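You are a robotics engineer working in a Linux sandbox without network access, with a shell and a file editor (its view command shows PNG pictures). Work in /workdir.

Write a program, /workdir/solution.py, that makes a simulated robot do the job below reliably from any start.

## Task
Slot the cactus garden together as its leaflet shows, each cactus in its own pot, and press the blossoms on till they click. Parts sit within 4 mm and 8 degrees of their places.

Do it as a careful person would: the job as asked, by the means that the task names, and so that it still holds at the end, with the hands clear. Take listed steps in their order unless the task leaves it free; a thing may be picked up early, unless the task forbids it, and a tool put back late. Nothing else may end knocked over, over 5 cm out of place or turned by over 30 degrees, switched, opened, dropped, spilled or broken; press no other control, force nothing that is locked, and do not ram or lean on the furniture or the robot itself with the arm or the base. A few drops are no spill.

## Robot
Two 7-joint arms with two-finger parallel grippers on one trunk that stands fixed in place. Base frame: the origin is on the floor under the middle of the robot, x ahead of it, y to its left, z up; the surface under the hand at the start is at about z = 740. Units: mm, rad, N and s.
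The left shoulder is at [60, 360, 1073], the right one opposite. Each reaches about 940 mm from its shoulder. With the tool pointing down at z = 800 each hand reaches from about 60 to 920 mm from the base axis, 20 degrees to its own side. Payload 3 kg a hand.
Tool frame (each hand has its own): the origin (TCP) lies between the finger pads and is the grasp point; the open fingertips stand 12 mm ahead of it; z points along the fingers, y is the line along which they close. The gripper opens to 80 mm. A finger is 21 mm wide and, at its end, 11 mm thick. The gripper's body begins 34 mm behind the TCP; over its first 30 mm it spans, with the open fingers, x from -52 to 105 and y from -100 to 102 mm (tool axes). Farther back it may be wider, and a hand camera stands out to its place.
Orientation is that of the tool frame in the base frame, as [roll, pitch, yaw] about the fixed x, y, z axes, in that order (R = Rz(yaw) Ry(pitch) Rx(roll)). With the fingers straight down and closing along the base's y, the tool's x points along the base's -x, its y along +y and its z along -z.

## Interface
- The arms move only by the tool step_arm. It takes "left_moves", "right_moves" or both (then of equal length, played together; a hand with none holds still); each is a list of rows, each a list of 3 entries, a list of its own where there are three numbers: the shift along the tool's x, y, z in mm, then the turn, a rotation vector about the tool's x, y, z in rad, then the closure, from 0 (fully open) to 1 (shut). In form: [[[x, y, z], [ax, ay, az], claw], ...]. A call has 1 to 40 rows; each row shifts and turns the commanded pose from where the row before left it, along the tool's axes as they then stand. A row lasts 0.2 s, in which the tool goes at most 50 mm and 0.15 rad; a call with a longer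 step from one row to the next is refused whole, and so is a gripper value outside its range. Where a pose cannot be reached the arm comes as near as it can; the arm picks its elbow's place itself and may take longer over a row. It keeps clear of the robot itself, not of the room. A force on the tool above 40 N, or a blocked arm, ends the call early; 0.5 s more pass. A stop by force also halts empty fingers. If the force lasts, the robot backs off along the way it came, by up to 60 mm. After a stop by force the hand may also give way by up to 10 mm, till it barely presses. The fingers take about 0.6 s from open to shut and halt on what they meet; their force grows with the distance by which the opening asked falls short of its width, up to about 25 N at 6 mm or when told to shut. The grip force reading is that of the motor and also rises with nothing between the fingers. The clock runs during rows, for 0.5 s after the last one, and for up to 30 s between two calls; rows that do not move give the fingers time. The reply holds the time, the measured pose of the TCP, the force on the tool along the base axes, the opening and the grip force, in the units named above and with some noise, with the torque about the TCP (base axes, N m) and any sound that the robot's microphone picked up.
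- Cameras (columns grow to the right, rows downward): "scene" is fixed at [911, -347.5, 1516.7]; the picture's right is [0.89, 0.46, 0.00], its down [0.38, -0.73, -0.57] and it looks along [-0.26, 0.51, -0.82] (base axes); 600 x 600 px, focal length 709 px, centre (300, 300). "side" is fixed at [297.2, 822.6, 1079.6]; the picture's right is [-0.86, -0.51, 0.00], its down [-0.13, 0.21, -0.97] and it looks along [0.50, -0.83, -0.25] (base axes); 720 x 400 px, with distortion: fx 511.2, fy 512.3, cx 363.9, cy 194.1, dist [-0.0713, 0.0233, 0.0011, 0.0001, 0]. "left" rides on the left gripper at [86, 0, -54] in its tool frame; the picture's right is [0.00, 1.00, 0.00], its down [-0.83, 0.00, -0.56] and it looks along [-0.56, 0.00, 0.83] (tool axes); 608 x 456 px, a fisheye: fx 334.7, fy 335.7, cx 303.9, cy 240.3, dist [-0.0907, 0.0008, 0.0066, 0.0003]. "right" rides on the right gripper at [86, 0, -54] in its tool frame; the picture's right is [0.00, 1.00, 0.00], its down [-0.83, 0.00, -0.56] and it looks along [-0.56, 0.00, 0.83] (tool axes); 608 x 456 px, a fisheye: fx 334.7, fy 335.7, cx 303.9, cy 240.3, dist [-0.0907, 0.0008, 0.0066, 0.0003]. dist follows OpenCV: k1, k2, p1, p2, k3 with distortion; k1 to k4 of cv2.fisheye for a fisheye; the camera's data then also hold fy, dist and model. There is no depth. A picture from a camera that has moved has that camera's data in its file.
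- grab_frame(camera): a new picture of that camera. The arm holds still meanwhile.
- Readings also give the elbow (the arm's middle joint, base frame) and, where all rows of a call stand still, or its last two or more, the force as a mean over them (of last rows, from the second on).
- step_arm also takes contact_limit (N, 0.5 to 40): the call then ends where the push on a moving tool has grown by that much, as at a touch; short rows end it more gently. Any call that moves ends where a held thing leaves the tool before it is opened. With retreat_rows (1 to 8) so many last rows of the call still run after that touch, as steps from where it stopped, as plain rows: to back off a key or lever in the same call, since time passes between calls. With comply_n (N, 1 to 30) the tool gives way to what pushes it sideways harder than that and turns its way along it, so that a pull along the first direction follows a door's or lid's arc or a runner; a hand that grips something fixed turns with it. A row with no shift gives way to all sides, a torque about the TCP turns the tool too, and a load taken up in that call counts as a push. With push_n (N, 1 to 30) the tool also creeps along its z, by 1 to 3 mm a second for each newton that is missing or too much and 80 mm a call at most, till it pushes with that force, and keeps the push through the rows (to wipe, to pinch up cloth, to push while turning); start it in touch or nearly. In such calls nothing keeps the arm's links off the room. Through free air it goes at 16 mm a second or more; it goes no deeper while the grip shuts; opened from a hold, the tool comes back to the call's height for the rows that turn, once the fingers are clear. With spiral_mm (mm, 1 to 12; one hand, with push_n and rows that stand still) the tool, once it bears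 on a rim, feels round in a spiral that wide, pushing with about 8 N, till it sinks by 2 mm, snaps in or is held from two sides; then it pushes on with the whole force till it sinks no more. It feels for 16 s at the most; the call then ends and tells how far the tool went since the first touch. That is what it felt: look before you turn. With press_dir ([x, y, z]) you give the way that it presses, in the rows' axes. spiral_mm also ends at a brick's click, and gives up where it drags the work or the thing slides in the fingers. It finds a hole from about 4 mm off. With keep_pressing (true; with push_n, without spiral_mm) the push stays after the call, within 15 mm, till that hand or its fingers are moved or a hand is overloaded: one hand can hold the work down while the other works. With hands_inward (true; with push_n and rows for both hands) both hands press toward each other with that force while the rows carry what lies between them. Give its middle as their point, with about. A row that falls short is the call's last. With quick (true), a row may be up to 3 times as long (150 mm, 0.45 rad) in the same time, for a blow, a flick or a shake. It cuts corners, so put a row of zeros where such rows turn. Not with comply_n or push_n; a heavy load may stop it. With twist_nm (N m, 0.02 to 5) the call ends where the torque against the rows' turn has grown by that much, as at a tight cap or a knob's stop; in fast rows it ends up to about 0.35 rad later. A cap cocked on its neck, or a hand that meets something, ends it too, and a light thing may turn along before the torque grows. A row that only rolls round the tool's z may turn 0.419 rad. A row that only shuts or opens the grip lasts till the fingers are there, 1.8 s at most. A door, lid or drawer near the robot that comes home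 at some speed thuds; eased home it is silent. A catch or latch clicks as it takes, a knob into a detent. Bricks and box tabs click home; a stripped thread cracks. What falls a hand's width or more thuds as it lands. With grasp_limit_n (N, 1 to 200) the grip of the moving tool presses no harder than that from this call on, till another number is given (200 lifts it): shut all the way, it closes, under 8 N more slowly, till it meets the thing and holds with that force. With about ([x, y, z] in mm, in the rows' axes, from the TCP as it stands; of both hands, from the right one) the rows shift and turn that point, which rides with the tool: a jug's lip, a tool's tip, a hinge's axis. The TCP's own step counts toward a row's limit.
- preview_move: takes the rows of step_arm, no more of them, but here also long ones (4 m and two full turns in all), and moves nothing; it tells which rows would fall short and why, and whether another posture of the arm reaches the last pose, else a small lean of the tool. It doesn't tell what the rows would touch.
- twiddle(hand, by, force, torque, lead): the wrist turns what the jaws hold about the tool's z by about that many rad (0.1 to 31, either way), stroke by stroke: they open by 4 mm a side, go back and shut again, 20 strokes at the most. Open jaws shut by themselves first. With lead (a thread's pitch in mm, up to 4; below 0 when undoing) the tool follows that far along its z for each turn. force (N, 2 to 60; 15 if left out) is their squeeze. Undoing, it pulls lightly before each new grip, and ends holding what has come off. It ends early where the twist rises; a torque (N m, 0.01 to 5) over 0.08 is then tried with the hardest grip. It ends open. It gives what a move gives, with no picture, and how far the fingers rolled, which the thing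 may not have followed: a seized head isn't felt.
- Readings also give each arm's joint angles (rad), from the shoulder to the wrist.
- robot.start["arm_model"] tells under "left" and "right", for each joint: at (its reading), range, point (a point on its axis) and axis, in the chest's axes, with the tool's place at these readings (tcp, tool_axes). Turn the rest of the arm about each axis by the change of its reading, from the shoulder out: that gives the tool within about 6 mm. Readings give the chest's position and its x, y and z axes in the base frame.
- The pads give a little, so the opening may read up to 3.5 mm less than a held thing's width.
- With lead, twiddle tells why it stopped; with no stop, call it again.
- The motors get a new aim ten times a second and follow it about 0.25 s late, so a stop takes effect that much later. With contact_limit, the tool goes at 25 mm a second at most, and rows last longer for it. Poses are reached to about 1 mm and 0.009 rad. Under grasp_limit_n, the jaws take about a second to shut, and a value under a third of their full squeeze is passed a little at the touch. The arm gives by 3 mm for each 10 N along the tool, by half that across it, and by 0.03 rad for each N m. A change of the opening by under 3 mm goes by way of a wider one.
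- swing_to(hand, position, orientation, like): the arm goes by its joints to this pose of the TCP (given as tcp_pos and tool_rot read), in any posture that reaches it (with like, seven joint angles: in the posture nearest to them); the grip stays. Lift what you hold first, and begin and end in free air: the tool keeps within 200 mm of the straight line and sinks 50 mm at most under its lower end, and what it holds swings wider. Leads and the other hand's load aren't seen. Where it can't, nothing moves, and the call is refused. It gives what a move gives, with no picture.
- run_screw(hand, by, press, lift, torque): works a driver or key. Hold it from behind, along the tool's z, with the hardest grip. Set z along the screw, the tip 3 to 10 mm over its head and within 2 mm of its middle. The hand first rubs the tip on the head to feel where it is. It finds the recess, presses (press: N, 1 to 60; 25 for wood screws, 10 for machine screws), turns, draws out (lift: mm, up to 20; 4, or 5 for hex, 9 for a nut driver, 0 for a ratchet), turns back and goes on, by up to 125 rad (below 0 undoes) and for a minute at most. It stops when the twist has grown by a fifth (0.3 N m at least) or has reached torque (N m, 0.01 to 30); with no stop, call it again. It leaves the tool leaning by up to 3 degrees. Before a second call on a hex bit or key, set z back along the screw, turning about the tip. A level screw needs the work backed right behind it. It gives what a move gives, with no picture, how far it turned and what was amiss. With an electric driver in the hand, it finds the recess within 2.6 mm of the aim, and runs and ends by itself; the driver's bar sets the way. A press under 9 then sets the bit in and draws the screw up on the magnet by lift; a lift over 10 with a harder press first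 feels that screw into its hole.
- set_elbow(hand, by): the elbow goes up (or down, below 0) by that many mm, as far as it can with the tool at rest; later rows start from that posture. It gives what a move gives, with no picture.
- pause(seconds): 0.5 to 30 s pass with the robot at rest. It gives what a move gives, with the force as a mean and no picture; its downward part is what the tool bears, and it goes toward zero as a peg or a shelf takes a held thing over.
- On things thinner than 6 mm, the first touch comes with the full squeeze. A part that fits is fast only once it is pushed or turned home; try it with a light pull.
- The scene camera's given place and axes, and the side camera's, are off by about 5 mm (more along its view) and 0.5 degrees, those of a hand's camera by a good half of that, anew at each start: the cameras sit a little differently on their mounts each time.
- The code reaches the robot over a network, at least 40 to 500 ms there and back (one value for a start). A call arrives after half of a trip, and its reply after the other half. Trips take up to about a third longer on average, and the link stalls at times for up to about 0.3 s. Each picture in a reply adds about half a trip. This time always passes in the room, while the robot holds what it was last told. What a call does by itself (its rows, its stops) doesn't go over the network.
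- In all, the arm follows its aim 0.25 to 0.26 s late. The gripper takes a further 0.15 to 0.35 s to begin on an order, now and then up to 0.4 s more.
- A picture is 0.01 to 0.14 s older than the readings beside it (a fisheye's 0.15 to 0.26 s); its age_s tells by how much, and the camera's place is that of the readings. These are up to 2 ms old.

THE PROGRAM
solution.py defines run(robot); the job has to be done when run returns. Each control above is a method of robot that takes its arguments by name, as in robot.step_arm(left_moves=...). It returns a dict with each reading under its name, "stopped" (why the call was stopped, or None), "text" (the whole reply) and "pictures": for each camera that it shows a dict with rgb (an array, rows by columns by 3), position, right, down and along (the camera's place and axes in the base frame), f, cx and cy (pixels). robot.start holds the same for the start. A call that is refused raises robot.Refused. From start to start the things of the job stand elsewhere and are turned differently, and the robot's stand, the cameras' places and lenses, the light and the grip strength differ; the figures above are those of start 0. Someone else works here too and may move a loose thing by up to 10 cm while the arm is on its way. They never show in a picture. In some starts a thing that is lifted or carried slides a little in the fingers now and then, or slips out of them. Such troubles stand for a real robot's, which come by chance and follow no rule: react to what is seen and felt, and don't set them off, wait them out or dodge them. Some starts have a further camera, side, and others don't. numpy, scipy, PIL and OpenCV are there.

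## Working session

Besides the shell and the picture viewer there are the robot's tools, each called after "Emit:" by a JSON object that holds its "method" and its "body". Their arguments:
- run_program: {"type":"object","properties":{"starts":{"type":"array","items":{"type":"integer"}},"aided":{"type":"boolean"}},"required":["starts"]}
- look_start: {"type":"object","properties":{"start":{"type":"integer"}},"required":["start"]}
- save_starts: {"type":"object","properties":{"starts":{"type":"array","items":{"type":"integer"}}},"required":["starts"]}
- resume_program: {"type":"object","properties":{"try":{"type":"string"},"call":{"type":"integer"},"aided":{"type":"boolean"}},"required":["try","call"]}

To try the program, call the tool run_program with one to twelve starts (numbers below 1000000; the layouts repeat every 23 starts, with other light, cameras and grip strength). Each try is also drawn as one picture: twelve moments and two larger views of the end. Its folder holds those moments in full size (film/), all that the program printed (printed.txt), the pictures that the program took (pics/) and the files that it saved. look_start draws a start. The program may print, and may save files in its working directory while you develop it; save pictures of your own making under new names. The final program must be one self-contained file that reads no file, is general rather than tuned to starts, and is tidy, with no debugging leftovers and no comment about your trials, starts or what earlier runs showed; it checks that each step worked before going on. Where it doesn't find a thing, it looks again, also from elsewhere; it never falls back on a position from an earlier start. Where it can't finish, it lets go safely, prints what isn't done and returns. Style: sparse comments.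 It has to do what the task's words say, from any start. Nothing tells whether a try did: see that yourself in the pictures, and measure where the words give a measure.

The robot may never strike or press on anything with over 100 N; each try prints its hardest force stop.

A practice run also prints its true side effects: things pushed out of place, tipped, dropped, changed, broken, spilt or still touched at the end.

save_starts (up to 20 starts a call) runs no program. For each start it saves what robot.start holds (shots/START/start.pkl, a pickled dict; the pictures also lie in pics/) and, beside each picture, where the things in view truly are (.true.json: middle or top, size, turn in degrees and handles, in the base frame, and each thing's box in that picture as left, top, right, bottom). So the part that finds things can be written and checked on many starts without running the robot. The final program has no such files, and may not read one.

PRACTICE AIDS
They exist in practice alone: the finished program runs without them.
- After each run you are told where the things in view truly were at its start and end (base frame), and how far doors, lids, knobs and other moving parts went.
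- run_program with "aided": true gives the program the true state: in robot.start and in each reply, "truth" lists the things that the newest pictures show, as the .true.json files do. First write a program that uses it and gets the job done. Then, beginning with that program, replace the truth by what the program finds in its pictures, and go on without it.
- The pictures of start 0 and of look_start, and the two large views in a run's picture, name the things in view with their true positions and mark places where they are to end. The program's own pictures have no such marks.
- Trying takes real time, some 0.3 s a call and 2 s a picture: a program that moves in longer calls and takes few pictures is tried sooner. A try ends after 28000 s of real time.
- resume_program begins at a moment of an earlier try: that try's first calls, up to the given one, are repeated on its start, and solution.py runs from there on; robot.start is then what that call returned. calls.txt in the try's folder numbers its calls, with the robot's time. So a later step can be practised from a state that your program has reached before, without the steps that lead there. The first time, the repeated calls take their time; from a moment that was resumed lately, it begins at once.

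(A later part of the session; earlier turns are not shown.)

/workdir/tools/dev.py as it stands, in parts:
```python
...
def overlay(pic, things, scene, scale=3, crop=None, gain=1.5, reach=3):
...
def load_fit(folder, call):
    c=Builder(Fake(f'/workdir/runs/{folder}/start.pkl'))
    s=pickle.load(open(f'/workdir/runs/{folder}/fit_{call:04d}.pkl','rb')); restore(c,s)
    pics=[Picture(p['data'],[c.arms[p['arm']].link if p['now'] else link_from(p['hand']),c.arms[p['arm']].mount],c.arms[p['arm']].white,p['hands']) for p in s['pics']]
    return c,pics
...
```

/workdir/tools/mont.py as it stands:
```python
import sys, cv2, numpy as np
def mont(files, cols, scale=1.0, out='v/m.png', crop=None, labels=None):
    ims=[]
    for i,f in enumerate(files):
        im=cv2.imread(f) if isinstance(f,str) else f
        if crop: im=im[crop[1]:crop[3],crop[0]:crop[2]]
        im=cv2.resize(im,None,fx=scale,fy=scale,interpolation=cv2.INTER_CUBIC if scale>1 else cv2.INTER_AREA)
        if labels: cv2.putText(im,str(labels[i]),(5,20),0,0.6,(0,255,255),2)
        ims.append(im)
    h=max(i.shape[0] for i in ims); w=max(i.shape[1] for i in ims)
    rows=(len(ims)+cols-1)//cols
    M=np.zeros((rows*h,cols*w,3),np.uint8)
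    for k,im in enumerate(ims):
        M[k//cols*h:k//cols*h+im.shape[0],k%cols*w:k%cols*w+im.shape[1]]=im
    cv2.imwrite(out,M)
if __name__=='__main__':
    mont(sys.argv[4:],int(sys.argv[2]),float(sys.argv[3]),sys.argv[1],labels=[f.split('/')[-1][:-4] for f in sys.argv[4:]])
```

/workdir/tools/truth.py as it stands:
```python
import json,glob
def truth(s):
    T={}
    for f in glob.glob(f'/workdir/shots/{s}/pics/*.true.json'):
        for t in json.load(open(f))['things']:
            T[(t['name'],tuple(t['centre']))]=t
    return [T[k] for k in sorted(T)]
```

Emit:
{"method": "run_program", "body": {"starts": [1,2,5,10,16,22], "aided": true}}

```text
start 1: the program ran to its end; ended at 430 s after 260 calls; force stops 0; side effects: cg pot blue is still touched; picture: runs/024_start1/film.png
truly, at the start (base frame, mm): garden base middle [705.0, 35.0, 748.0], turned -90.0 degrees; picket fence middle [598.0, 62.0, 780.0], turned -84.0 degrees; yellow sign middle [629.0, 265.0, 768.0], turned -94.0 degrees; blue pot middle [805.0, -41.0, 756.0], turned -88.0 degrees; broad round cactus half middle [679.0, 262.0, 789.0], turned -94.0 degrees; pegged round cactus half middle [702.0, -157.0, 793.0], turned 5.0 degrees; orange pot middle [808.0, 134.0, 756.0], turned -97.0 degrees; broad tall cactus half middle [809.0, 253.0, 801.0], turned -94.0 degrees; pegged tall cactus half middle [710.0, -238.0, 806.0], turned 5.0 degrees; cream pot middle [812.0, 35.0, 756.0], turned -90.0 degrees; broad paddle cactus half middle [744.0, 257.0, 793.0], turned -94.0 degrees; pegged paddle cactus half middle [706.0, -198.0, 796.0], turned 5.0 degrees; pink blossom middle [628.0, -165.0, 769.0], turned 5.0 degrees; pink blossom middle [635.0, -245.0, 769.0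], turned 5.0 degrees; pink blossom middle [595.0, -208.0, 769.0], turned 5.0 degrees; slotted block middle [719.0, 259.0, 751.0], turned -94.0 degrees
truly, at the end (base frame, mm): garden base middle [707.0, 34.0, 748.0], turned -90.0 degrees; picket fence middle [751.0, 34.0, 780.0], turned -90.0 degrees; yellow sign middle [629.0, 265.0, 768.0], turned -94.0 degrees; blue pot middle [678.0, 112.0, 784.0], turned -45.0 degrees; broad round cactus half middle [679.0, 262.0, 789.0], turned -94.0 degrees; pegged round cactus half middle [702.0, -157.0, 793.0], turned 5.0 degrees; orange pot middle [808.0, 99.0, 756.0], turned -97.0 degrees; broad tall cactus half middle [809.0, 253.0, 801.0], turned -94.0 degrees; pegged tall cactus half middle [710.0, -238.0, 806.0], turned 5.0 degrees; cream pot middle [694.0, -74.0, 772.0], turned 74.0 degrees; broad paddle cactus half middle [744.0, 257.0, 793.0], turned -94.0 degrees; pegged paddle cactus half middle [706.0, -198.0, 796.0], turned 5.0 degrees; pink blossom middle [628.0, -165.0, 769.0], turned 5.0 degrees; pink blossom middle [635.0, -245.0, 769.0], turned 5.0 degrees; pink blossom middle [595.0, -208.0, 769.0], turned 5.0 degrees; fence block middle [599.0, 62.0, 748.0], turned -84.0 degrees
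Trying again: the fence won't go in
Trying again: the fence won't go in
Trying again: the blue pot is not as it was in the hand
Trying again: the blue pot is not as it was in the hand
Trying again: the blue pot is not as it was in the hand
Trying again: the blue pot is not as it was in the hand
Trying again: the blue pot is not as it was in the hand
Trying again: the blue pot is not as it was in the hand
Trying again: the blue pot is not as it was in the hand
Trying again: the blue pot is not as it was in the hand
Trying again: the blue pot won't go in
Trying again: the blue pot won't go in
FAILED Lost('too many tries with the blue pot')
calls 260 rss 392 cpu 86

start 2: the program ran to its end; ended at 332 s after 186 calls; force stops 0; side effects: none; picture: runs/024_start2/film.png
truly, at the start (base frame, mm): garden base middle [705.0, 2.0, 748.0], turned -90.0 degrees; picket fence middle [601.0, -32.0, 780.0], turned -88.0 degrees; yellow sign middle [608.0, 225.0, 768.0], turned -97.0 degrees; blue pot middle [810.0, -146.0, 756.0], turned -94.0 degrees; broad round cactus half middle [658.0, 219.0, 789.0], turned -97.0 degrees; pegged round cactus half middle [776.0, -210.0, 793.0], turned 1.0 degrees; orange pot middle [808.0, 69.0, 756.0], turned -73.0 degrees; broad tall cactus half middle [787.0, 205.0, 801.0], turned -97.0 degrees; pegged tall cactus half middle [777.0, -292.0, 806.0], turned 1.0 degrees; cream pot middle [803.0, -19.0, 756.0], turned 92.0 degrees; broad paddle cactus half middle [722.0, 212.0, 793.0], turned -97.0 degrees; pegged paddle cactus half middle [777.0, -252.0, 796.0], turned 1.0 degrees; pink blossom middle [701.0, -213.0, 769.0], turned 1.0 degrees; pink blossom middle [702.0, -293.0, 769.0], turned 1.0 degrees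; pink blossom middle [665.0, -254.0, 769.0], turned 1.0 degrees; slotted block middle [698.0, 215.0, 751.0], turned -97.0 degrees
truly, at the end (base frame, mm): garden base middle [705.0, 2.0, 748.0], turned -90.0 degrees; picket fence middle [601.0, -32.0, 780.0], turned -88.0 degrees; yellow sign middle [608.0, 225.0, 768.0], turned -97.0 degrees; blue pot middle [810.0, -146.0, 756.0], turned -94.0 degrees; broad round cactus half middle [658.0, 219.0, 789.0], turned -97.0 degrees; pegged round cactus half middle [776.0, -210.0, 793.0], turned 1.0 degrees; orange pot middle [808.0, 69.0, 756.0], turned -73.0 degrees; broad tall cactus half middle [787.0, 205.0, 801.0], turned -97.0 degrees; pegged tall cactus half middle [777.0, -292.0, 806.0], turned 1.0 degrees; cream pot middle [803.0, -19.0, 756.0], turned 92.0 degrees; broad paddle cactus half middle [722.0, 212.0, 793.0], turned -97.0 degrees; pegged paddle cactus half middle [777.0, -252.0, 796.0], turned 1.0 degrees; pink blossom middle [701.0, -213.0, 769.0], turned 1.0 degrees; pink blossom middle [702.0, -293.0, 769.0], turned 1.0 degrees; pink blossom middle [665.0, -254.0, 769.0], turned 1.0 degrees; fence block middle [601.0, -32.0, 748.0], turned -88.0 degrees
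Trying again: the blue pot was not where it had been
Trying again: the blue pot was not where it had been
Trying again: the blue pot was not where it had been
Trying again: the blue pot was not where it had been
Trying again: the blue pot was not where it had been
Trying again: the blue pot was not where it had been
Trying again: the blue pot was not where it had been
Trying again: the blue pot was not where it had been
Trying again: the blue pot was not where it had been
Trying again: the blue pot was not where it had been
FAILED Lost('too many tries with the blue pot')
calls 186 rss 402 cpu 108

start 5: the program ran to its end; ended at 305 s after 157 calls; force stops 0; side effects: none; picture: runs/024_start5/film.png
truly, at the start (base frame, mm): garden base middle [705.0, 35.0, 748.0], turned -90.0 degrees; picket fence middle [604.0, -35.0, 780.0], turned -89.0 degrees; yellow sign middle [597.0, 288.0, 768.0], turned -89.0 degrees; blue pot middle [801.0, -59.0, 756.0], turned -90.0 degrees; broad round cactus half middle [646.0, 289.0, 789.0], turned -89.0 degrees; pegged round cactus half middle [777.0, -144.0, 793.0], turned 6.0 degrees; orange pot middle [888.0, 299.0, 756.0], turned -139.0 degrees; broad tall cactus half middle [776.0, 291.0, 801.0], turned -89.0 degrees; pegged tall cactus half middle [785.0, -225.0, 806.0], turned 6.0 degrees; cream pot middle [812.0, 35.0, 756.0], turned -90.0 degrees; broad paddle cactus half middle [711.0, 290.0, 793.0], turned -89.0 degrees; pegged paddle cactus half middle [781.0, -186.0, 796.0], turned 6.0 degrees; pink blossom middle [702.0, -154.0, 769.0], turned 6.0 degrees; pink blossom middle [710.0, -233.0, 769.0], turned 6.0 degrees; pink blossom middle [669.0, -197.0, 769.0], turned 6.0 degrees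; slotted block middle [687.0, 290.0, 751.0], turned -89.0 degrees
truly, at the end (base frame, mm): garden base middle [705.0, 35.0, 748.0], turned -90.0 degrees; picket fence middle [749.0, 35.0, 780.0], turned -90.0 degrees; yellow sign middle [597.0, 288.0, 768.0], turned -89.0 degrees; blue pot middle [705.0, 117.0, 769.0], turned -88.0 degrees; broad round cactus half middle [646.0, 289.0, 789.0], turned -89.0 degrees; pegged round cactus half middle [777.0, -144.0, 793.0], turned 6.0 degrees; orange pot middle [669.0, 20.0, 772.0], turned 91.0 degrees; broad tall cactus half middle [776.0, 291.0, 801.0], turned -89.0 degrees; pegged tall cactus half middle [785.0, -225.0, 806.0], turned 6.0 degrees; cream pot middle [797.0, 87.0, 756.0], turned -90.0 degrees; broad paddle cactus half middle [711.0, 290.0, 793.0], turned -89.0 degrees; pegged paddle cactus half middle [781.0, -186.0, 796.0], turned 6.0 degrees; pink blossom middle [702.0, -154.0, 769.0], turned 6.0 degrees; pink blossom middle [710.0, -233.0, 769.0], turned 6.0 degrees; pink blossom middle [669.0, -197.0, 769.0], turned 6.0 degrees; fence block middle [602.0, -35.0, 748.0], turned -89.0 degrees
Trying again: the left hand was stopped on its way: stopped (left hand): the held thing left the tool; the commanded pose is now the measured one
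FAILED Lost('the blue pot has slipped out of the hand')
calls 157 rss 357 cpu 64

start 10: the program ran to its end; ended at 251 s after 148 calls; force stops 0; side effects: cg pot cream is still touched; picture: runs/024_start10/film.png
truly, at the start (base frame, mm): garden base middle [580.0, -219.0, 748.0], turned -45.0 degrees; picket fence middle [484.0, -264.0, 780.0], turned -46.0 degrees; yellow sign middle [352.0, -132.0, 768.0], turned -36.0 degrees; blue pot middle [844.0, -319.0, 756.0], turned 144.0 degrees; broad round cactus half middle [381.0, -92.0, 789.0], turned -36.0 degrees; pegged round cactus half middle [718.0, -318.0, 793.0], turned 45.0 degrees; orange pot middle [530.0, 103.0, 756.0], turned -126.0 degrees; broad tall cactus half middle [458.0, 14.0, 801.0], turned -36.0 degrees; pegged tall cactus half middle [775.0, -375.0, 806.0], turned 45.0 degrees; cream pot middle [608.0, -115.0, 756.0], turned -44.0 degrees; broad paddle cactus half middle [420.0, -39.0, 793.0], turned -36.0 degrees; pegged paddle cactus half middle [747.0, -347.0, 796.0], turned 45.0 degrees; pink blossom middle [666.0, -372.0, 769.0], turned 45.0 degrees; pink blossom middle [723.0, -428.0, 769.0], turned 45.0 degrees; pink blossom middle [668.0, -426.0, 769.0], turned 45.0 degrees; fence block middle [484.0, -264.0, 748.0], turned -46.0 degrees
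truly, at the end (base frame, mm): garden base middle [580.0, -219.0, 748.0], turned -45.0 degrees; picket fence middle [610.0, -188.0, 780.0], turned -45.0 degrees; yellow sign middle [352.0, -132.0, 768.0], turned -36.0 degrees; blue pot middle [844.0, -319.0, 756.0], turned 144.0 degrees; broad round cactus half middle [381.0, -92.0, 789.0], turned -36.0 degrees; pegged round cactus half middle [718.0, -318.0, 793.0], turned 45.0 degrees; orange pot middle [530.0, 103.0, 756.0], turned -126.0 degrees; broad tall cactus half middle [458.0, 14.0, 801.0], turned -36.0 degrees; pegged tall cactus half middle [775.0, -375.0, 806.0], turned 45.0 degrees; cream pot middle [640.0, -280.0, 795.0], turned 136.0 degrees; broad paddle cactus half middle [420.0, -39.0, 793.0], turned -36.0 degrees; pegged paddle cactus half middle [747.0, -347.0, 796.0], turned 45.0 degrees; pink blossom middle [666.0, -372.0, 769.0], turned 45.0 degrees; pink blossom middle [723.0, -428.0, 769.0], turned 45.0 degrees; pink blossom middle [668.0, -426.0, 769.0], turned 45.0 degrees; slotted block middle [712.0, -382.0, 753.0], turned -45.0 degrees
Trying again: the cream pot is not as it was in the hand
Trying again: the cream pot is not as it was in the hand
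Trying again: the cream pot is not as it was in the hand
Trying again: the cream pot is not as it was in the hand
Trying again: the cream pot is not as it was in the hand
Trying again: the cream pot is not as it was in the hand
Trying again: the cream pot is not as it was in the hand
Trying again: the cream pot is not as it was in the hand
Trying again: the cream pot is not as it was in the hand
Trying again: the cream pot is not as it was in the hand
FAILED Lost('too many tries with the cream pot')
calls 148 rss 336 cpu 53

start 16: the program ran to its end; ended at 366 s after 218 calls; force stops 0; side effects: cg pot blue is still touched; picture: runs/024_start16/film.png
truly, at the start (base frame, mm): garden base middle [710.0, 67.0, 748.0], turned -90.0 degrees; picket fence middle [594.0, 52.0, 780.0], turned -93.0 degrees; yellow sign middle [603.0, 278.0, 768.0], turned -91.0 degrees; blue pot middle [805.0, -49.0, 756.0], turned -94.0 degrees; broad round cactus half middle [653.0, 277.0, 789.0], turned -91.0 degrees; pegged round cactus half middle [754.0, -147.0, 793.0], turned 1.0 degrees; orange pot middle [807.0, 134.0, 756.0], turned -86.0 degrees; broad tall cactus half middle [783.0, 274.0, 801.0], turned -91.0 degrees; pegged tall cactus half middle [755.0, -229.0, 806.0], turned 1.0 degrees; cream pot middle [812.0, 35.0, 756.0], turned -90.0 degrees; broad paddle cactus half middle [718.0, 276.0, 793.0], turned -91.0 degrees; pegged paddle cactus half middle [755.0, -189.0, 796.0], turned 1.0 degrees; pink blossom middle [679.0, -151.0, 769.0], turned 1.0 degrees; pink blossom middle [680.0, -231.0, 769.0], turned 1.0 degrees; pink blossom middle [643.0, -191.0, 769.0], turned 1.0 degrees; black roller middle [665.0, -344.0, 761.0],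 turned -90.0 degrees
truly, at the end (base frame, mm): garden base middle [711.0, 67.0, 748.0], turned -90.0 degrees; picket fence middle [754.0, 68.0, 780.0], turned -90.0 degrees; yellow sign middle [600.0, 282.0, 768.0], turned -91.0 degrees; blue pot middle [677.0, 155.0, 790.0], turned 109.0 degrees; broad round cactus half middle [650.0, 281.0, 789.0], turned -91.0 degrees; pegged round cactus half middle [754.0, -147.0, 793.0], turned 1.0 degrees; orange pot middle [802.0, 116.0, 756.0], turned -86.0 degrees; broad tall cactus half middle [780.0, 279.0, 801.0], turned -91.0 degrees; pegged tall cactus half middle [755.0, -229.0, 806.0], turned 1.0 degrees; cream pot middle [676.0, -1.0, 772.0], turned 93.0 degrees; broad paddle cactus half middle [716.0, 281.0, 793.0], turned -91.0 degrees; pegged paddle cactus half middle [755.0, -189.0, 796.0], turned 1.0 degrees; pink blossom middle [679.0, -151.0, 769.0], turned 1.0 degrees; pink blossom middle [680.0, -231.0, 769.0], turned 1.0 degrees; pink blossom middle [643.0, -191.0, 769.0], turned 1.0 degrees; fence block middle [594.0, 52.0, 748.0], turned -93.0 degrees
Trying again: the blue pot won't go in
Trying again: the blue pot is not as it was in the hand
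Trying again: the blue pot is not as it was in the hand
Trying again: the blue pot is not as it was in the hand
Trying again: the blue pot is not as it was in the hand
Trying again: the blue pot is not as it was in the hand
Trying again: the blue pot is not as it was in the hand
Trying again: the blue pot is not as it was in the hand
Trying again: the blue pot is not as it was in the hand
Trying again: the blue pot is not as it was in the hand
FAILED Lost('too many tries with the blue pot')
calls 218 rss 413 cpu 85

start 22: the program ran to its end; ended at 277 s after 151 calls; force stops 0; side effects: none; picture: runs/024_start22/film.png
truly, at the start (base frame, mm): garden base middle [708.0, 0.0, 748.0], turned -94.0 degrees; picket fence middle [593.0, -33.0, 780.0], turned -91.0 degrees; yellow sign middle [595.0, 231.0, 768.0], turned -87.0 degrees; blue pot middle [812.0, -103.0, 756.0], turned -90.0 degrees; broad round cactus half middle [644.0, 234.0, 789.0], turned -87.0 degrees; pegged round cactus half middle [723.0, -205.0, 793.0], turned 10.0 degrees; orange pot middle [865.0, 243.0, 756.0], turned 111.0 degrees; broad tall cactus half middle [774.0, 242.0, 801.0], turned -87.0 degrees; pegged tall cactus half middle [737.0, -285.0, 806.0], turned 10.0 degrees; cream pot middle [812.0, -15.0, 756.0], turned -90.0 degrees; broad paddle cactus half middle [709.0, 238.0, 793.0], turned -87.0 degrees; pegged paddle cactus half middle [731.0, -246.0, 796.0], turned 10.0 degrees; pink blossom middle [650.0, -219.0, 769.0], turned 10.0 degrees; pink blossom middle [664.0, -298.0, 769.0], turned 10.0 degrees; pink blossom middle [620.0, -265.0, 769.0], turned 10.0 degrees; slotted block middle [681.0, -255.0, 753.0], turned -80.0 degrees
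truly, at the end (base frame, mm): garden base middle [708.0, 0.0, 748.0], turned -94.0 degrees; picket fence middle [751.0, -3.0, 780.0], turned -94.0 degrees; yellow sign middle [595.0, 231.0, 768.0], turned -87.0 degrees; blue pot middle [715.0, 87.0, 766.0], turned -94.0 degrees; broad round cactus half middle [644.0, 234.0, 789.0], turned -87.0 degrees; pegged round cactus half middle [723.0, -205.0, 793.0], turned 10.0 degrees; orange pot middle [865.0, 243.0, 756.0], turned 111.0 degrees; broad tall cactus half middle [774.0, 242.0, 801.0], turned -87.0 degrees; pegged tall cactus half middle [737.0, -285.0, 806.0], turned 10.0 degrees; cream pot middle [701.0, -88.0, 766.0], turned -94.0 degrees; broad paddle cactus half middle [709.0, 238.0, 793.0], turned -87.0 degrees; pegged paddle cactus half middle [731.0, -246.0, 796.0], turned 10.0 degrees; pink blossom middle [650.0, -219.0, 769.0], turned 10.0 degrees; pink blossom middle [664.0, -298.0, 769.0], turned 10.0 degrees; pink blossom middle [620.0, -265.0, 769.0], turned 10.0 degrees; fence block middle [593.0, -33.0, 748.0], turned -90.0 degrees
FAILED Lost("there's no room for the hands")
calls 151 rss 347 cpu 56
```

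```bash
cd /workdir; for s in 1 10 16; do echo "=== $s"; grep -v -E '^(leaflet|base \[|  File|    |Traceback|$)' runs/024_start$s/log.txt | cut -c1-170 | awk '!seen[$0]++' | head -75; done
```

```text
=== 1
#30 surveyed t=44 cpu=26
blue pot r w0 t25 y-13 e0/0 r13,14 s22,22 c14 SLIDE [ 21 -77]
  agree [0.65]
  agree [0.6]
 pick [-0.45  0.25 -0.2   0.2   0.26 -0.05] [0.68, 0.6]
 touch [-0.75  1.01 -2.02]
  agree [0.59]
 slid [-0.91  0.25  0.06  0.02  0.01 -1.97] 
blue pot r w53 t9 y0 e4/2 r11,0 s16,21 c7
cream pot l w53 t14 y-164 e0/0 r14,13 s17,27 c17 @[-36 -68]/15
  agree [0.46]
  agree [0.63]
 pick [-0.55 -1.62 -0.25 -0.11  0.25  0.07] [0.46, 0.64]
 width 52.1 53.0 [-0.5  0.5  0.1]
 in hand 52.1 [-0.01 -0.35 -1.36  0.14  0.53 -0.36] [0.63 0.63 0.48 0.33 0.32]
  then l w53 t14 y-164 e0/0 r30,15 s22,29 c15 @[-36 -68]/15
  agree [0.52 0.58]
 slip [-0.17 -0.21  0.24 -0.19  1.9   0.94] off [ 0.43  0.52 19.58 -0.3  -1.86 -1.01] True
  agree [0.55 0.54]
 slip [-0.05 -0.02  0.67 -0.7   0.23 -0.38] off [-1.52  0.2   4.34 -0.12  1.54  1.47] True
#65 hover cream pot t=139 cpu=43
 insert [0. 0.] -0.69 True 
  agree [0.66]
 placed [ 1.71 -0.26  0.3  -0.02 -0.05 -0.12]
cream pot l w53 t8 y0 e9/3 r13,6 s42,33 c7
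orange pot l w0 t14 y-36 e0/0 r12,15 s24,16 c10 SLIDE [  0 -35]
  agree [0.49]
  agree [0.61]
 pick [ 0.59 -0.1  -0.61  0.25  0.18 -0.08] [0.49, 0.63]
 touch [-0.39  0.49 -0.59]
  wide orange pot 0.49 0.58 [-1.6   0.62  1.91  0.01  0.46 -0.31]
 slid [-1.4   0.54  1.54  0.    0.42 -0.26] 
orange pot l w53 t0 y179 e0/0 r12,3 s6,43 c4
fence l w5 t0 y-90 e0/0 r21,21 s62,28 c0
  agree [0.56]
  wide fence 0.32 0.43 [-0.52  0.05 -0.08  0.2   1.49 -0.1 ]
  agree [0.62]
 pick [ 0.1   0.51 -0.29  0.07 -0.16  0.  ] [0.55, 0.62]
 width 4.3 5.0 [-0.5 -0.5  0.3]
  then l w5 t0 y-90 e0/0 r30,21 s61,28 c0
  wide fence 0.3 0.49 [-1.29  0.59  8.54 -0.24  3.17 -0.36]
  agree [0.46 0.53]
 slip [-2.03  0.42  8.72 -0.3   2.24 -0.2 ] off [ 0.75 -0.56 21.13  2.41 -0.36  0.53] True
  agree [0.48 0.55]
 slip [-2.48  0.48  9.16 -0.25  1.33 -0.24] off [ 0.13 -1.92 18.24  0.97  0.07  0.06] True
#110 hover fence t=227 cpu=61
 insert [0. 0.] 15.77 True 
 insert [0.6 0. ] 16.06 True 
 insert [-0.6 -0. ] 14.76 True 
 insert [1.2 0. ] 15.27 True 
 insert [-1.2 -0. ] 14.17 True 
 insert [0.3 0. ] 15.76 True 
 insert [-0.3 -0. ] 14.96 True 
 insert [0.9 0. ] 14.96 True 
 insert [-0.9 -0. ] 14.36 True 
 insert [1.7 0. ] 14.16 True 
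 insert [-1.7 -0. ] 15.57 True 
TROUBLE the fence won't go in
#123 trouble t=252 cpu=61
fence l w5 t1 y89 e0/0 r30,29 s29,14 c0
  agree [0.4 0.5]
 slip [-2.08  0.88  8.51 -1.07 -0.2  -0.2 ] off [ 0.11 -1.98 30.77 -1.63 -0.89 -0.18] True
  wide fence 0.36 0.41 [-1.7  -0.37  3.21 -0.02 -2.47  0.23]
  agree [0.36 0.51]
 slip [-4.48  0.54 11.36 -0.99 -3.23  0.05] off [-1.59 -4.06 19.54 -1.16  0.28 -0.25] True
#134 hover fence t=267 cpu=62
 insert [0. 0.] 20.3 True 
 insert [0.6 0. ] 19.8 True 
 insert [-0.6 -0. ] 19.8 True 
 insert [1.2 0. ] 20.59 True 
 insert [-1.2 -0. ] 16.29 True 
 insert [0.3 0. ] 14.99 True 
 insert [-0.3 -0. ] 14.69 True 
 insert [0.9 0. ] 14.69 True 
 insert [-0.9 -0. ] 15.8 True 
=== 10
refused it found no way there; nothing moved left [ 378.96 -208.47  924.45] [ 339.7  -139.    939.82] [75. 59. 45. 31. 19.  9.] [ 82.  30. -20. 102. -10.  51. 101.]
refused it found no way there; nothing moved left [ 378.96 -208.47  924.45] [ 339.61 -138.91 1000.09] [65. 50. 35. 22. 13.  9.] [ 82.  30. -20. 102. -10.  51. 101.]
refused it found no way there; nothing moved left [ 378.96 -208.47  924.45] [ 339.31 -138.82  979.94] [68. 52. 38. 25. 15.  9.] [ 82.  30. -20. 102. -10.  51. 101.]
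#36 surveyed t=77 cpu=22
blue pot r w53 t0 y44 e0/0 r9,7 s2,36 c10
cream pot r w53 t23 y-133 e9/3 r12,8 s53,28 c11
orange pot r w53 t14 y44 e0/0 r8,-11 s29,36 c3
fence r w5 t0 y134 e0/0 r20,18 s25,53 c0
  agree [0.59]
  agree [0.54]
 pick [-0.53 -0.31 -0.68  0.14 -0.17 -0.07] [0.62, 0.55]
 width 4.6 5.0 [ 0.3  0.5 -0.7]
  then r w5 t0 y134 e0/0 r30,18 s24,53 c0
refused it found no way there; nothing moved left [583.4  -33.44 966.34] [ 380.03  174.74 1013.39] [243. 203. 165. 129.  93.  47.] [ 32.  21.   3. 110.  13.  41. -54.]
refused it found no way there; nothing moved left [ 583.4   -33.44 1000.  ] [ 380.03  174.74 1013.39] [243. 205. 168. 133. 101.  54.] [ 35.  18.  -0. 108.  14.  45. -54.]
refused it found no way there; nothing moved left [583.4  -33.44 966.34] [ 583.37  -33.28 1039.97] [62. 61. 55. 51. 48. 47.] [ 32.  21.   3. 110.  13.  41. -54.]
refused it found no way there; nothing moved left [512.99 -19.58 929.16] [ 583.37  -33.28 1039.97] [62. 53. 53. 56. 65. 83.] [ 37.  13.   5. 133.  34.  12. -51.]
refused it found no way there; nothing moved left [512.99 -19.58 960.  ] [ 583.37  -33.28 1039.97] [62. 57. 59. 63. 69. 82.] [ 37.   9.   4. 133.  29.  16. -46.]
refused it found no way there; nothing moved left [ 512.99  -19.58 1000.  ] [ 583.37  -33.28 1039.97] [62. 61. 63. 65. 71. 81.] [ 37.   5.   4. 132.  24.  21. -41.]
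  agree [0.47 0.63]
 slip [-0.77  0.01  0.08  0.02 -0.07  0.16] off [-0.03  0.8  30.02  0.21 -0.14 -0.01] True
  agree [0.43 0.61]
 slip [-0.7  -0.05  0.62 -0.07  0.27  0.22] off [-0.03 -0.9  17.69  1.61  0.25 -0.15] True
#64 hover fence t=146 cpu=31
 insert [0. 0.] -0.58 True 
  agree [0.43]
 placed [-0.37 -0.16 -0.08  0.07  0.15 -0.21]
#70 fence done t=156 cpu=32
  agree [0.6]
 pick [-0.03  0.1  -0.22  0.14  0.   -0.15] [0.54, 0.62]
 width 51.9 53.0 [ 0.2  0.  -0.6]
 in hand 51.9 [-0.76  0.02  0.05  0.03  0.33 -0.1 ] [0.65 0.65 0.65 0.34 0.31]
  then r w52 t24 y-133 e9/3 r30,7 s58,27 c6
refused it found no way there; nothing moved left [ 671.75 -122.53  966.5 ] [ 380.    174.71 1013.51] [274. 217. 165. 123.  86.  66.] [ 33.  46.   4.  67.  10.  62. -69.]
refused it found no way there; nothing moved left [ 671.75 -122.53 1000.  ] [ 380.    174.71 1013.51] [274. 218. 169. 130.  99.  74.] [ 34.  45.   2.  64.  12.  66. -69.]
refused it found no way there; nothing moved left [ 671.75 -122.53  966.5 ] [ 672.01 -122.85 1040.12] [90. 83. 78. 73. 69. 66.] [ 33.  46.   4.  67.  10.  62. -69.]
  agree [0.19 0.37]
TROUBLE the cream pot is not as it was in the hand
#93 trouble t=201 cpu=40
cream pot r w52 t23 y-133 e9/3 r25,7 s29,28 c6
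refused it found no way there; nothing moved left [ 671.73 -122.58  966.44] [ 672.01 -122.85 1040.12] [91. 84. 78. 73. 69. 66.] [ 33.  46.   4.  67.  10.  62. -69.]
refused it found no way there; nothing moved left [ 671.73 -122.58 1000.  ] [ 672.01 -122.85 1040.12] [91. 87. 83. 80. 77. 75.] [ 34.  45.   2.  64.  12.  66. -69.]
  agree [0.19 0.38]
#99 trouble t=205 cpu=41
cream pot r w52 t23 y-132 e9/3 r25,7 s29,28 c6
  agree [0.18 0.35]
#105 trouble t=211 cpu=43
refused it found no way there; nothing moved left [ 671.72 -122.59  966.43] [ 672.01 -122.85 1040.12] [91. 84. 78. 73. 69. 66.] [ 33.  46.   4.  67.  10.  62. -69.]
refused it found no way there; nothing moved left [ 671.72 -122.59 1000.  ] [ 672.01 -122.85 1040.12] [91. 87. 83. 80. 77. 75.] [ 34.  45.   2.  64.  12.  66. -69.]
  agree [0.18 0.34]
#111 trouble t=216 cpu=45
refused it found no way there; nothing moved left [ 671.73 -122.59  966.43] [ 672.01 -122.85 1040.12] [91. 84. 78. 73. 69. 66.] [ 33.  46.   4.  67.  10.  62. -69.]
refused it found no way there; nothing moved left [ 671.73 -122.59 1000.  ] [ 672.01 -122.85 1040.12] [91. 87. 83. 80. 77. 75.] [ 34.  45.   2.  64.  12.  66. -69.]
  agree [0.19 0.36]
#117 trouble t=222 cpu=46
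refused it found no way there; nothing moved left [ 671.73 -122.58  966.46] [ 672.01 -122.85 1040.12] [91. 84. 78. 73. 69. 66.] [ 33.  46.   4.  67.  10.  62. -69.]
#123 trouble t=227 cpu=48
refused it found no way there; nothing moved left [ 671.73 -122.59  966.45] [ 672.01 -122.85 1040.12] [91. 84. 78. 73. 69. 66.] [ 33.  46.   4.  67.  10.  62. -69.]
  agree [0.2  0.37]
#129 trouble t=232 cpu=49
refused it found no way there; nothing moved left [ 671.73 -122.58  966.45] [ 672.01 -122.85 1040.12] [91. 84. 78. 73. 69. 66.] [ 33.  46.   4.  67.  10.  62. -69.]
#135 trouble t=237 cpu=50
refused it found no way there; nothing moved left [ 671.72 -122.59  966.44] [ 672.01 -122.85 1040.12] [91. 84. 78. 73. 69. 66.] [ 33.  46.   4.  67.  10.  62. -69.]
#141 trouble t=243 cpu=52
refused it found no way there; nothing moved left [ 671.72 -122.58  966.45] [ 672.01 -122.85 1040.12] [91. 84. 78. 73. 69. 66.] [ 33.  46.   4.  67.  10.  62. -69.]
refused it found no way there; nothing moved left [ 671.72 -122.58 1000.  ] [ 672.01 -122.85 1040.12] [91. 87. 83. 80. 77. 75.] [ 34.  45.   2.  64.  12.  66. -69.]
#147 trouble t=248 cpu=53
<run_path>.Lost: too many tries with the cream pot
=== 16
find fence block [0.39, 0.31, 0.3, 0.22] [593.64  51.96 739.19]
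#30 surveyed t=46 cpu=23
blue pot r w67 t15 y-157 e0/0 r5,12 s23,36 c33 @[-36  68]/-15
  agree [0.59]
  agree [0.43]
 pick [-0.68  0.3   0.   -0.1   0.04 -0.05] [0.59, 0.43]
 width 66.6 67.86 [0.  0.7 0. ]
 in hand 66.6 [-0.57 -0.04 -0.03  0.   -0.01 -0.06] [0.45 0.41 0.4  0.1  0.09]
  then r w67 t15 y-156 e0/0 r30,12 s23,36 c23 @[-36  68]/-15
  agree [0.61 0.75]
 slip [-0.42 -0.02  0.79 -0.01  0.47 -0.06] off [-0.23 -0.15 18.78 -0.22  0.42  0.02] True
  agree [0.64 0.72]
 slip [-0.45 -0.04  0.61 -0.03  0.87  0.1 ] off [-0.08  0.17  5.75 -0.45  0.26 -0.18] True
#53 hover blue pot t=111 cpu=37
 insert [0. 0.] 1.58 True 
  agree [0.54]
 placed [-0.1  -0.31  0.18  0.04 -0.08  0.3 ]
blue pot l w53 t19 y178 e13/5 r6,4 s49,55 c16
cream pot l w53 t15 y-179 e0/0 r14,13 s19,29 c10 @[-36 -68]/0
  agree [0.47]
 pick [-0.37 -0.58  0.01 -0.16  0.26  0.05] [0.48, 0.59]
 width 51.8 53.0 [-0.2  0.3  0.5]
 in hand 51.8 [ -0.15   0.22   0.04  -0.09  -0.01 -12.51] [0.25 0.24 0.23 0.23 0.22]
  then l w52 t15 y-166 e0/0 r30,13 s23,32 c9 @[-36 -68]/0
  wide cream pot 0.25 0.31 [ 2.57  0.01  0.03 -4.24 -0.76 -2.38]
  agree [0.32 0.63]
 slip [ 2.44  0.2   0.45 -3.95 -0.49 -2.71] off [ 2.26 -1.03 19.08 -3.32 -0.28  4.06] True
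  wide cream pot 0.37 0.52 [-2.22  0.44 -0.05  0.84  0.24 -6.28]
  agree [0.52 0.63]
 slip [ 0.58  0.7   0.26 -3.02 -0.43 -8.93] off [-2.11  0.69  5.48  2.45  0.18  5.78] True
#83 hover cream pot t=160 cpu=45
 insert [0. 0.] -1.06 True 
  agree [0.49]
 placed [ 0.76  0.41  0.12 -0.   -0.12  2.75]
cream pot l w53 t0 y-179 e0/0 r16,9 s48,32 c1
orange pot l w0 t14 y-41 e0/0 r13,17 s27,26 c9 SLIDE [ -6 -19]
  agree [0.44]
  agree [0.53]
 pick [ 0.3   0.29  0.04  0.17 -0.14 -0.05] [0.43, 0.52]
 touch [-0.14  1.06 -0.29]
  agree [0.55]
 slid [ 1.34 -0.04  0.23  0.   -0.11 -0.11] 
orange pot l w53 t0 y0 e0/0 r16,3 s16,47 c4
blue pot l w53 t19 y178 e13/5 r5,4 s49,55 c17
fence l w5 t0 y-89 e0/0 r21,13 s62,33 c0
 pick [ 0.11  0.25 -0.31  0.04  0.18 -0.08] [0.54, 0.53]
 width 4.7 5.0 [ 0.  -0.2  0.3]
  then l w5 t0 y-89 e0/0 r30,13 s61,33 c0
  agree [0.59 0.66]
 slip [-0.98  0.24  0.67  0.06 -0.14  0.01] off [ 0.24 -0.79 29.53 -0.27  0.05 -0.07] True
  agree [0.56 0.58]
 slip [-0.93  0.23  0.8  -0.04 -0.03  0.04] off [-0.05  0.1  18.57  2.19 -0.22  0.28] True
#126 hover fence t=242 cpu=58
 insert [0. 0.] 3.62 True 
 insert [0.6 0. ] 0.13 True 
  agree [0.52]
 placed [ 0.42 -0.39 -0.06 -0.29 -0.11 -0.  ]
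#133 fence done t=253 cpu=58
blue pot l w53 t19 y178 e13/5 r5,4 s49,54 c17
  agree [0.57]
 pick [ 0.25  0.09  0.26 -0.21 -0.16  0.  ] [0.54, 0.56]
 width 51.8 53.0 [-0.2  0.  -0.1]
 in hand 51.8 [ 2.87 -2.91 -0.11  0.03  0.04 34.68] [0.12 0.11 0.11 0.08 0.06]
  then l w52 t13 y144 e13/5 r28,2 s50,29 c18
refused it found no way there; nothing moved right [548.62  15.76 888.04] [ 425.57 -424.85 1013.72] [417. 342. 258. 174. 100.  59.] [-34.  24.  -3. 134.   4. -13.  -0.]
refused it found no way there; nothing moved right [548.62  15.76 920.  ] [ 425.57 -424.85 1013.72] [417. 343. 260. 177. 110.  65.] [-32.  19.  -5. 135.   4.  -9.  -0.]
refused it found no way there; nothing moved right [548.62  15.76 960.  ] [ 425.57 -424.85 1013.72] [417. 342. 260. 179. 113.  58.] [-32.  13.  -6. 135.  -6.  -4.   8.]
  wide blue pot 0.08 0.26 [ -4.82  -0.09  -3.59  -1.8  -16.01   0.88]
  agree [0.24 0.45]
 slip [ -4.81  -0.09  -3.62  -1.78 -15.99   0.84] off [-13.36   6.21  36.38  20.91  14.19   0.29] True
  wide blue pot 0.19 0.24 [ 5.19  0.08 -0.44 -0.29 -8.26  1.43]
  agree [0.28 0.45]
 slip [  0.46   0.02  -3.01  -2.23 -24.22   2.35] off [-0.32 -1.17 18.5  17.87  7.   -0.42] True
#159 hover blue pot t=296 cpu=66
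 insert [0. 0.] 13.36 True 
```

```bash
cd /workdir; export OMP_NUM_THREADS=1 OPENBLAS_NUM_THREADS=1; ls runs/024_start16/fit* | tr '\n' ' ' | sed 's/runs.024_start16.//g'; echo; ls runs/024_start10/fit* | tr '\n' ' '| sed 's/runs.024_start10.//g'; echo;  ls runs/024_start1/fit* | tr '\n' ' '| sed 's/runs.024_start1.//g'; echo; grep -n -E 'grab_frame|^1[34][0-9] ' runs/024_start16/replies.txt | cut -c1-80 | sed -n '15,50p'; ls runs/024_start16/pics | head -50 | tr '\n' ' '
```

```text
fit_0030.pkl fit_0033.pkl fit_0037.pkl fit_0049.pkl fit_0052.pkl fit_0059.pkl fit_0064.pkl fit_0067.pkl fit_0079.pkl fit_0082.pkl fit_0089.pkl fit_0094.pkl fit_0097.pkl fit_0102.pkl fit_0106.pkl fit_0110.pkl fit_0122.pkl fit_0125.pkl fit_0133.pkl fit_0137.pkl fit_0140.pkl fit_0155.pkl fit_0158.pkl fit_0177.pkl fit_0182.pkl fit_0187.pkl fit_0192.pkl fit_0197.pkl fit_0202.pkl fit_0207.pkl fit_0212.pkl fit_0217.pkl 
fit_0036.pkl fit_0039.pkl fit_0042.pkl fit_0060.pkl fit_0063.pkl fit_0070.pkl fit_0074.pkl fit_0077.pkl fit_0093.pkl fit_0099.pkl fit_0105.pkl fit_0111.pkl fit_0117.pkl fit_0123.pkl fit_0129.pkl fit_0135.pkl fit_0141.pkl fit_0147.pkl 
fit_0030.pkl fit_0033.pkl fit_0036.pkl fit_0041.pkl fit_0045.pkl fit_0048.pkl fit_0061.pkl fit_0064.pkl fit_0071.pkl fit_0078.pkl fit_0081.pkl fit_0086.pkl fit_0090.pkl fit_0094.pkl fit_0106.pkl fit_0109.pkl fit_0130.pkl fit_0133.pkl fit_0154.pkl fit_0157.pkl fit_0170.pkl fit_0174.pkl fit_0177.pkl fit_0190.pkl fit_0193.pkl fit_0200.pkl fit_0203.pkl fit_0209.pkl fit_0214.pkl fit_0219.pkl fit_0224.pkl fit_0229.pkl fit_0234.pkl fit_0239.pkl fit_0242.pkl fit_0252.pkl fit_0255.pkl 
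65:33 grab_frame  n=0 {'camera': 'right'}
73:37 grab_frame  n=0 {'camera': 'right'}
87:44 grab_frame  n=0 {'camera': 'right'}
95:48 grab_frame  n=0 {'camera': 'right'}
97:49 grab_frame  n=0 {'camera': 'left'}
101:51 grab_frame  n=0 {'camera': 'right'}
103:52 grab_frame  n=0 {'camera': 'left'}
115:58 grab_frame  n=0 {'camera': 'left'}
117:59 grab_frame  n=0 {'camera': 'right'}
127:64 grab_frame  n=0 {'camera': 'left'}
133:67 grab_frame  n=0 {'camera': 'left'}
147:74 grab_frame  n=0 {'camera': 'left'}
155:78 grab_frame  n=0 {'camera': 'left'}
157:79 grab_frame  n=0 {'camera': 'right'}
161:81 grab_frame  n=0 {'camera': 'left'}
163:82 grab_frame  n=0 {'camera': 'right'}
175:88 grab_frame  n=0 {'camera': 'left'}
177:89 grab_frame  n=0 {'camera': 'right'}
187:94 grab_frame  n=0 {'camera': 'left'}
193:97 grab_frame  n=0 {'camera': 'left'}
203:102 grab_frame  n=0 {'camera': 'left'}
211:106 grab_frame  n=0 {'camera': 'left'}
219:110 grab_frame  n=0 {'camera': 'left'}
241:121 grab_frame  n=0 {'camera': 'left'}
243:122 grab_frame  n=0 {'camera': 'right'}
247:124 grab_frame  n=0 {'camera': 'left'}
249:125 grab_frame  n=0 {'camera': 'right'}
259:130 step_arm L n=1 {}
261:131 step_arm L n=8 {}
263:132 grab_frame  n=0 {'camera': 'left'}
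265:133 grab_frame  n=0 {'camera': 'right'}
267:134 swing_to  n=0 {'hand': 'right', 'position': [425.978868614517, -425.0498
269:135 step_arm L n=1 {}
271:136 swing_to  n=0 {'hand': 'left', 'position': [666.8682487134113, 164.06692
273:137 grab_frame  n=0 {'camera': 'left'}
275:138 step_arm L n=1 {}
000_left.json 000_left.png 000_right.json 000_right.png 000_scene.json 000_scene.png 000_side.json 000_side.png 003_left.json 003_left.png 006_left.json 006_left.png 009_left.json 009_left.png 011_left.json 011_left.png 014_left.json 014_left.png 016_left.json 016_left.png 019_left.json 019_left.png 023_right.json 023_right.png 025_right.json 025_right.png 028_right.json 028_right.png 030_right.json 030_right.png 033_right.json 033_right.png 035_right.json 035_right.png 038_right.json 038_right.png 042_right.json 042_right.png 047_right.json 047_right.png 055_right.json 055_right.png 060_right.json 060_right.png 061_left.json 061_left.png 064_right.json 064_right.png 065_left.json 065_left.png 
```

```bash
cd /workdir; export OMP_NUM_THREADS=1 OPENBLAS_NUM_THREADS=1; cat > /tmp/s1.py <<'EOF'
exec(open('/workdir/tools/dev.py').read())
ims=[]
for f,call,name in (('024_start16',155,'blue pot'),('024_start10',93,'cream pot'),('024_start1',209,'blue pot')):
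    c,pics=load_fit(f,call)
    for p in pics: ims.append(overlay(p,[c.things[name]],c.scene,1.2,None,gain=1.2))
mont(ims,2,1,'/workdir/v/a.png')
EOF
python3 /tmp/s1.py; grep -A30 'blue pot l' runs/024_start1/log.txt | tail -60 | cut -c1-170 | head -50
```

```text
(no output)
```

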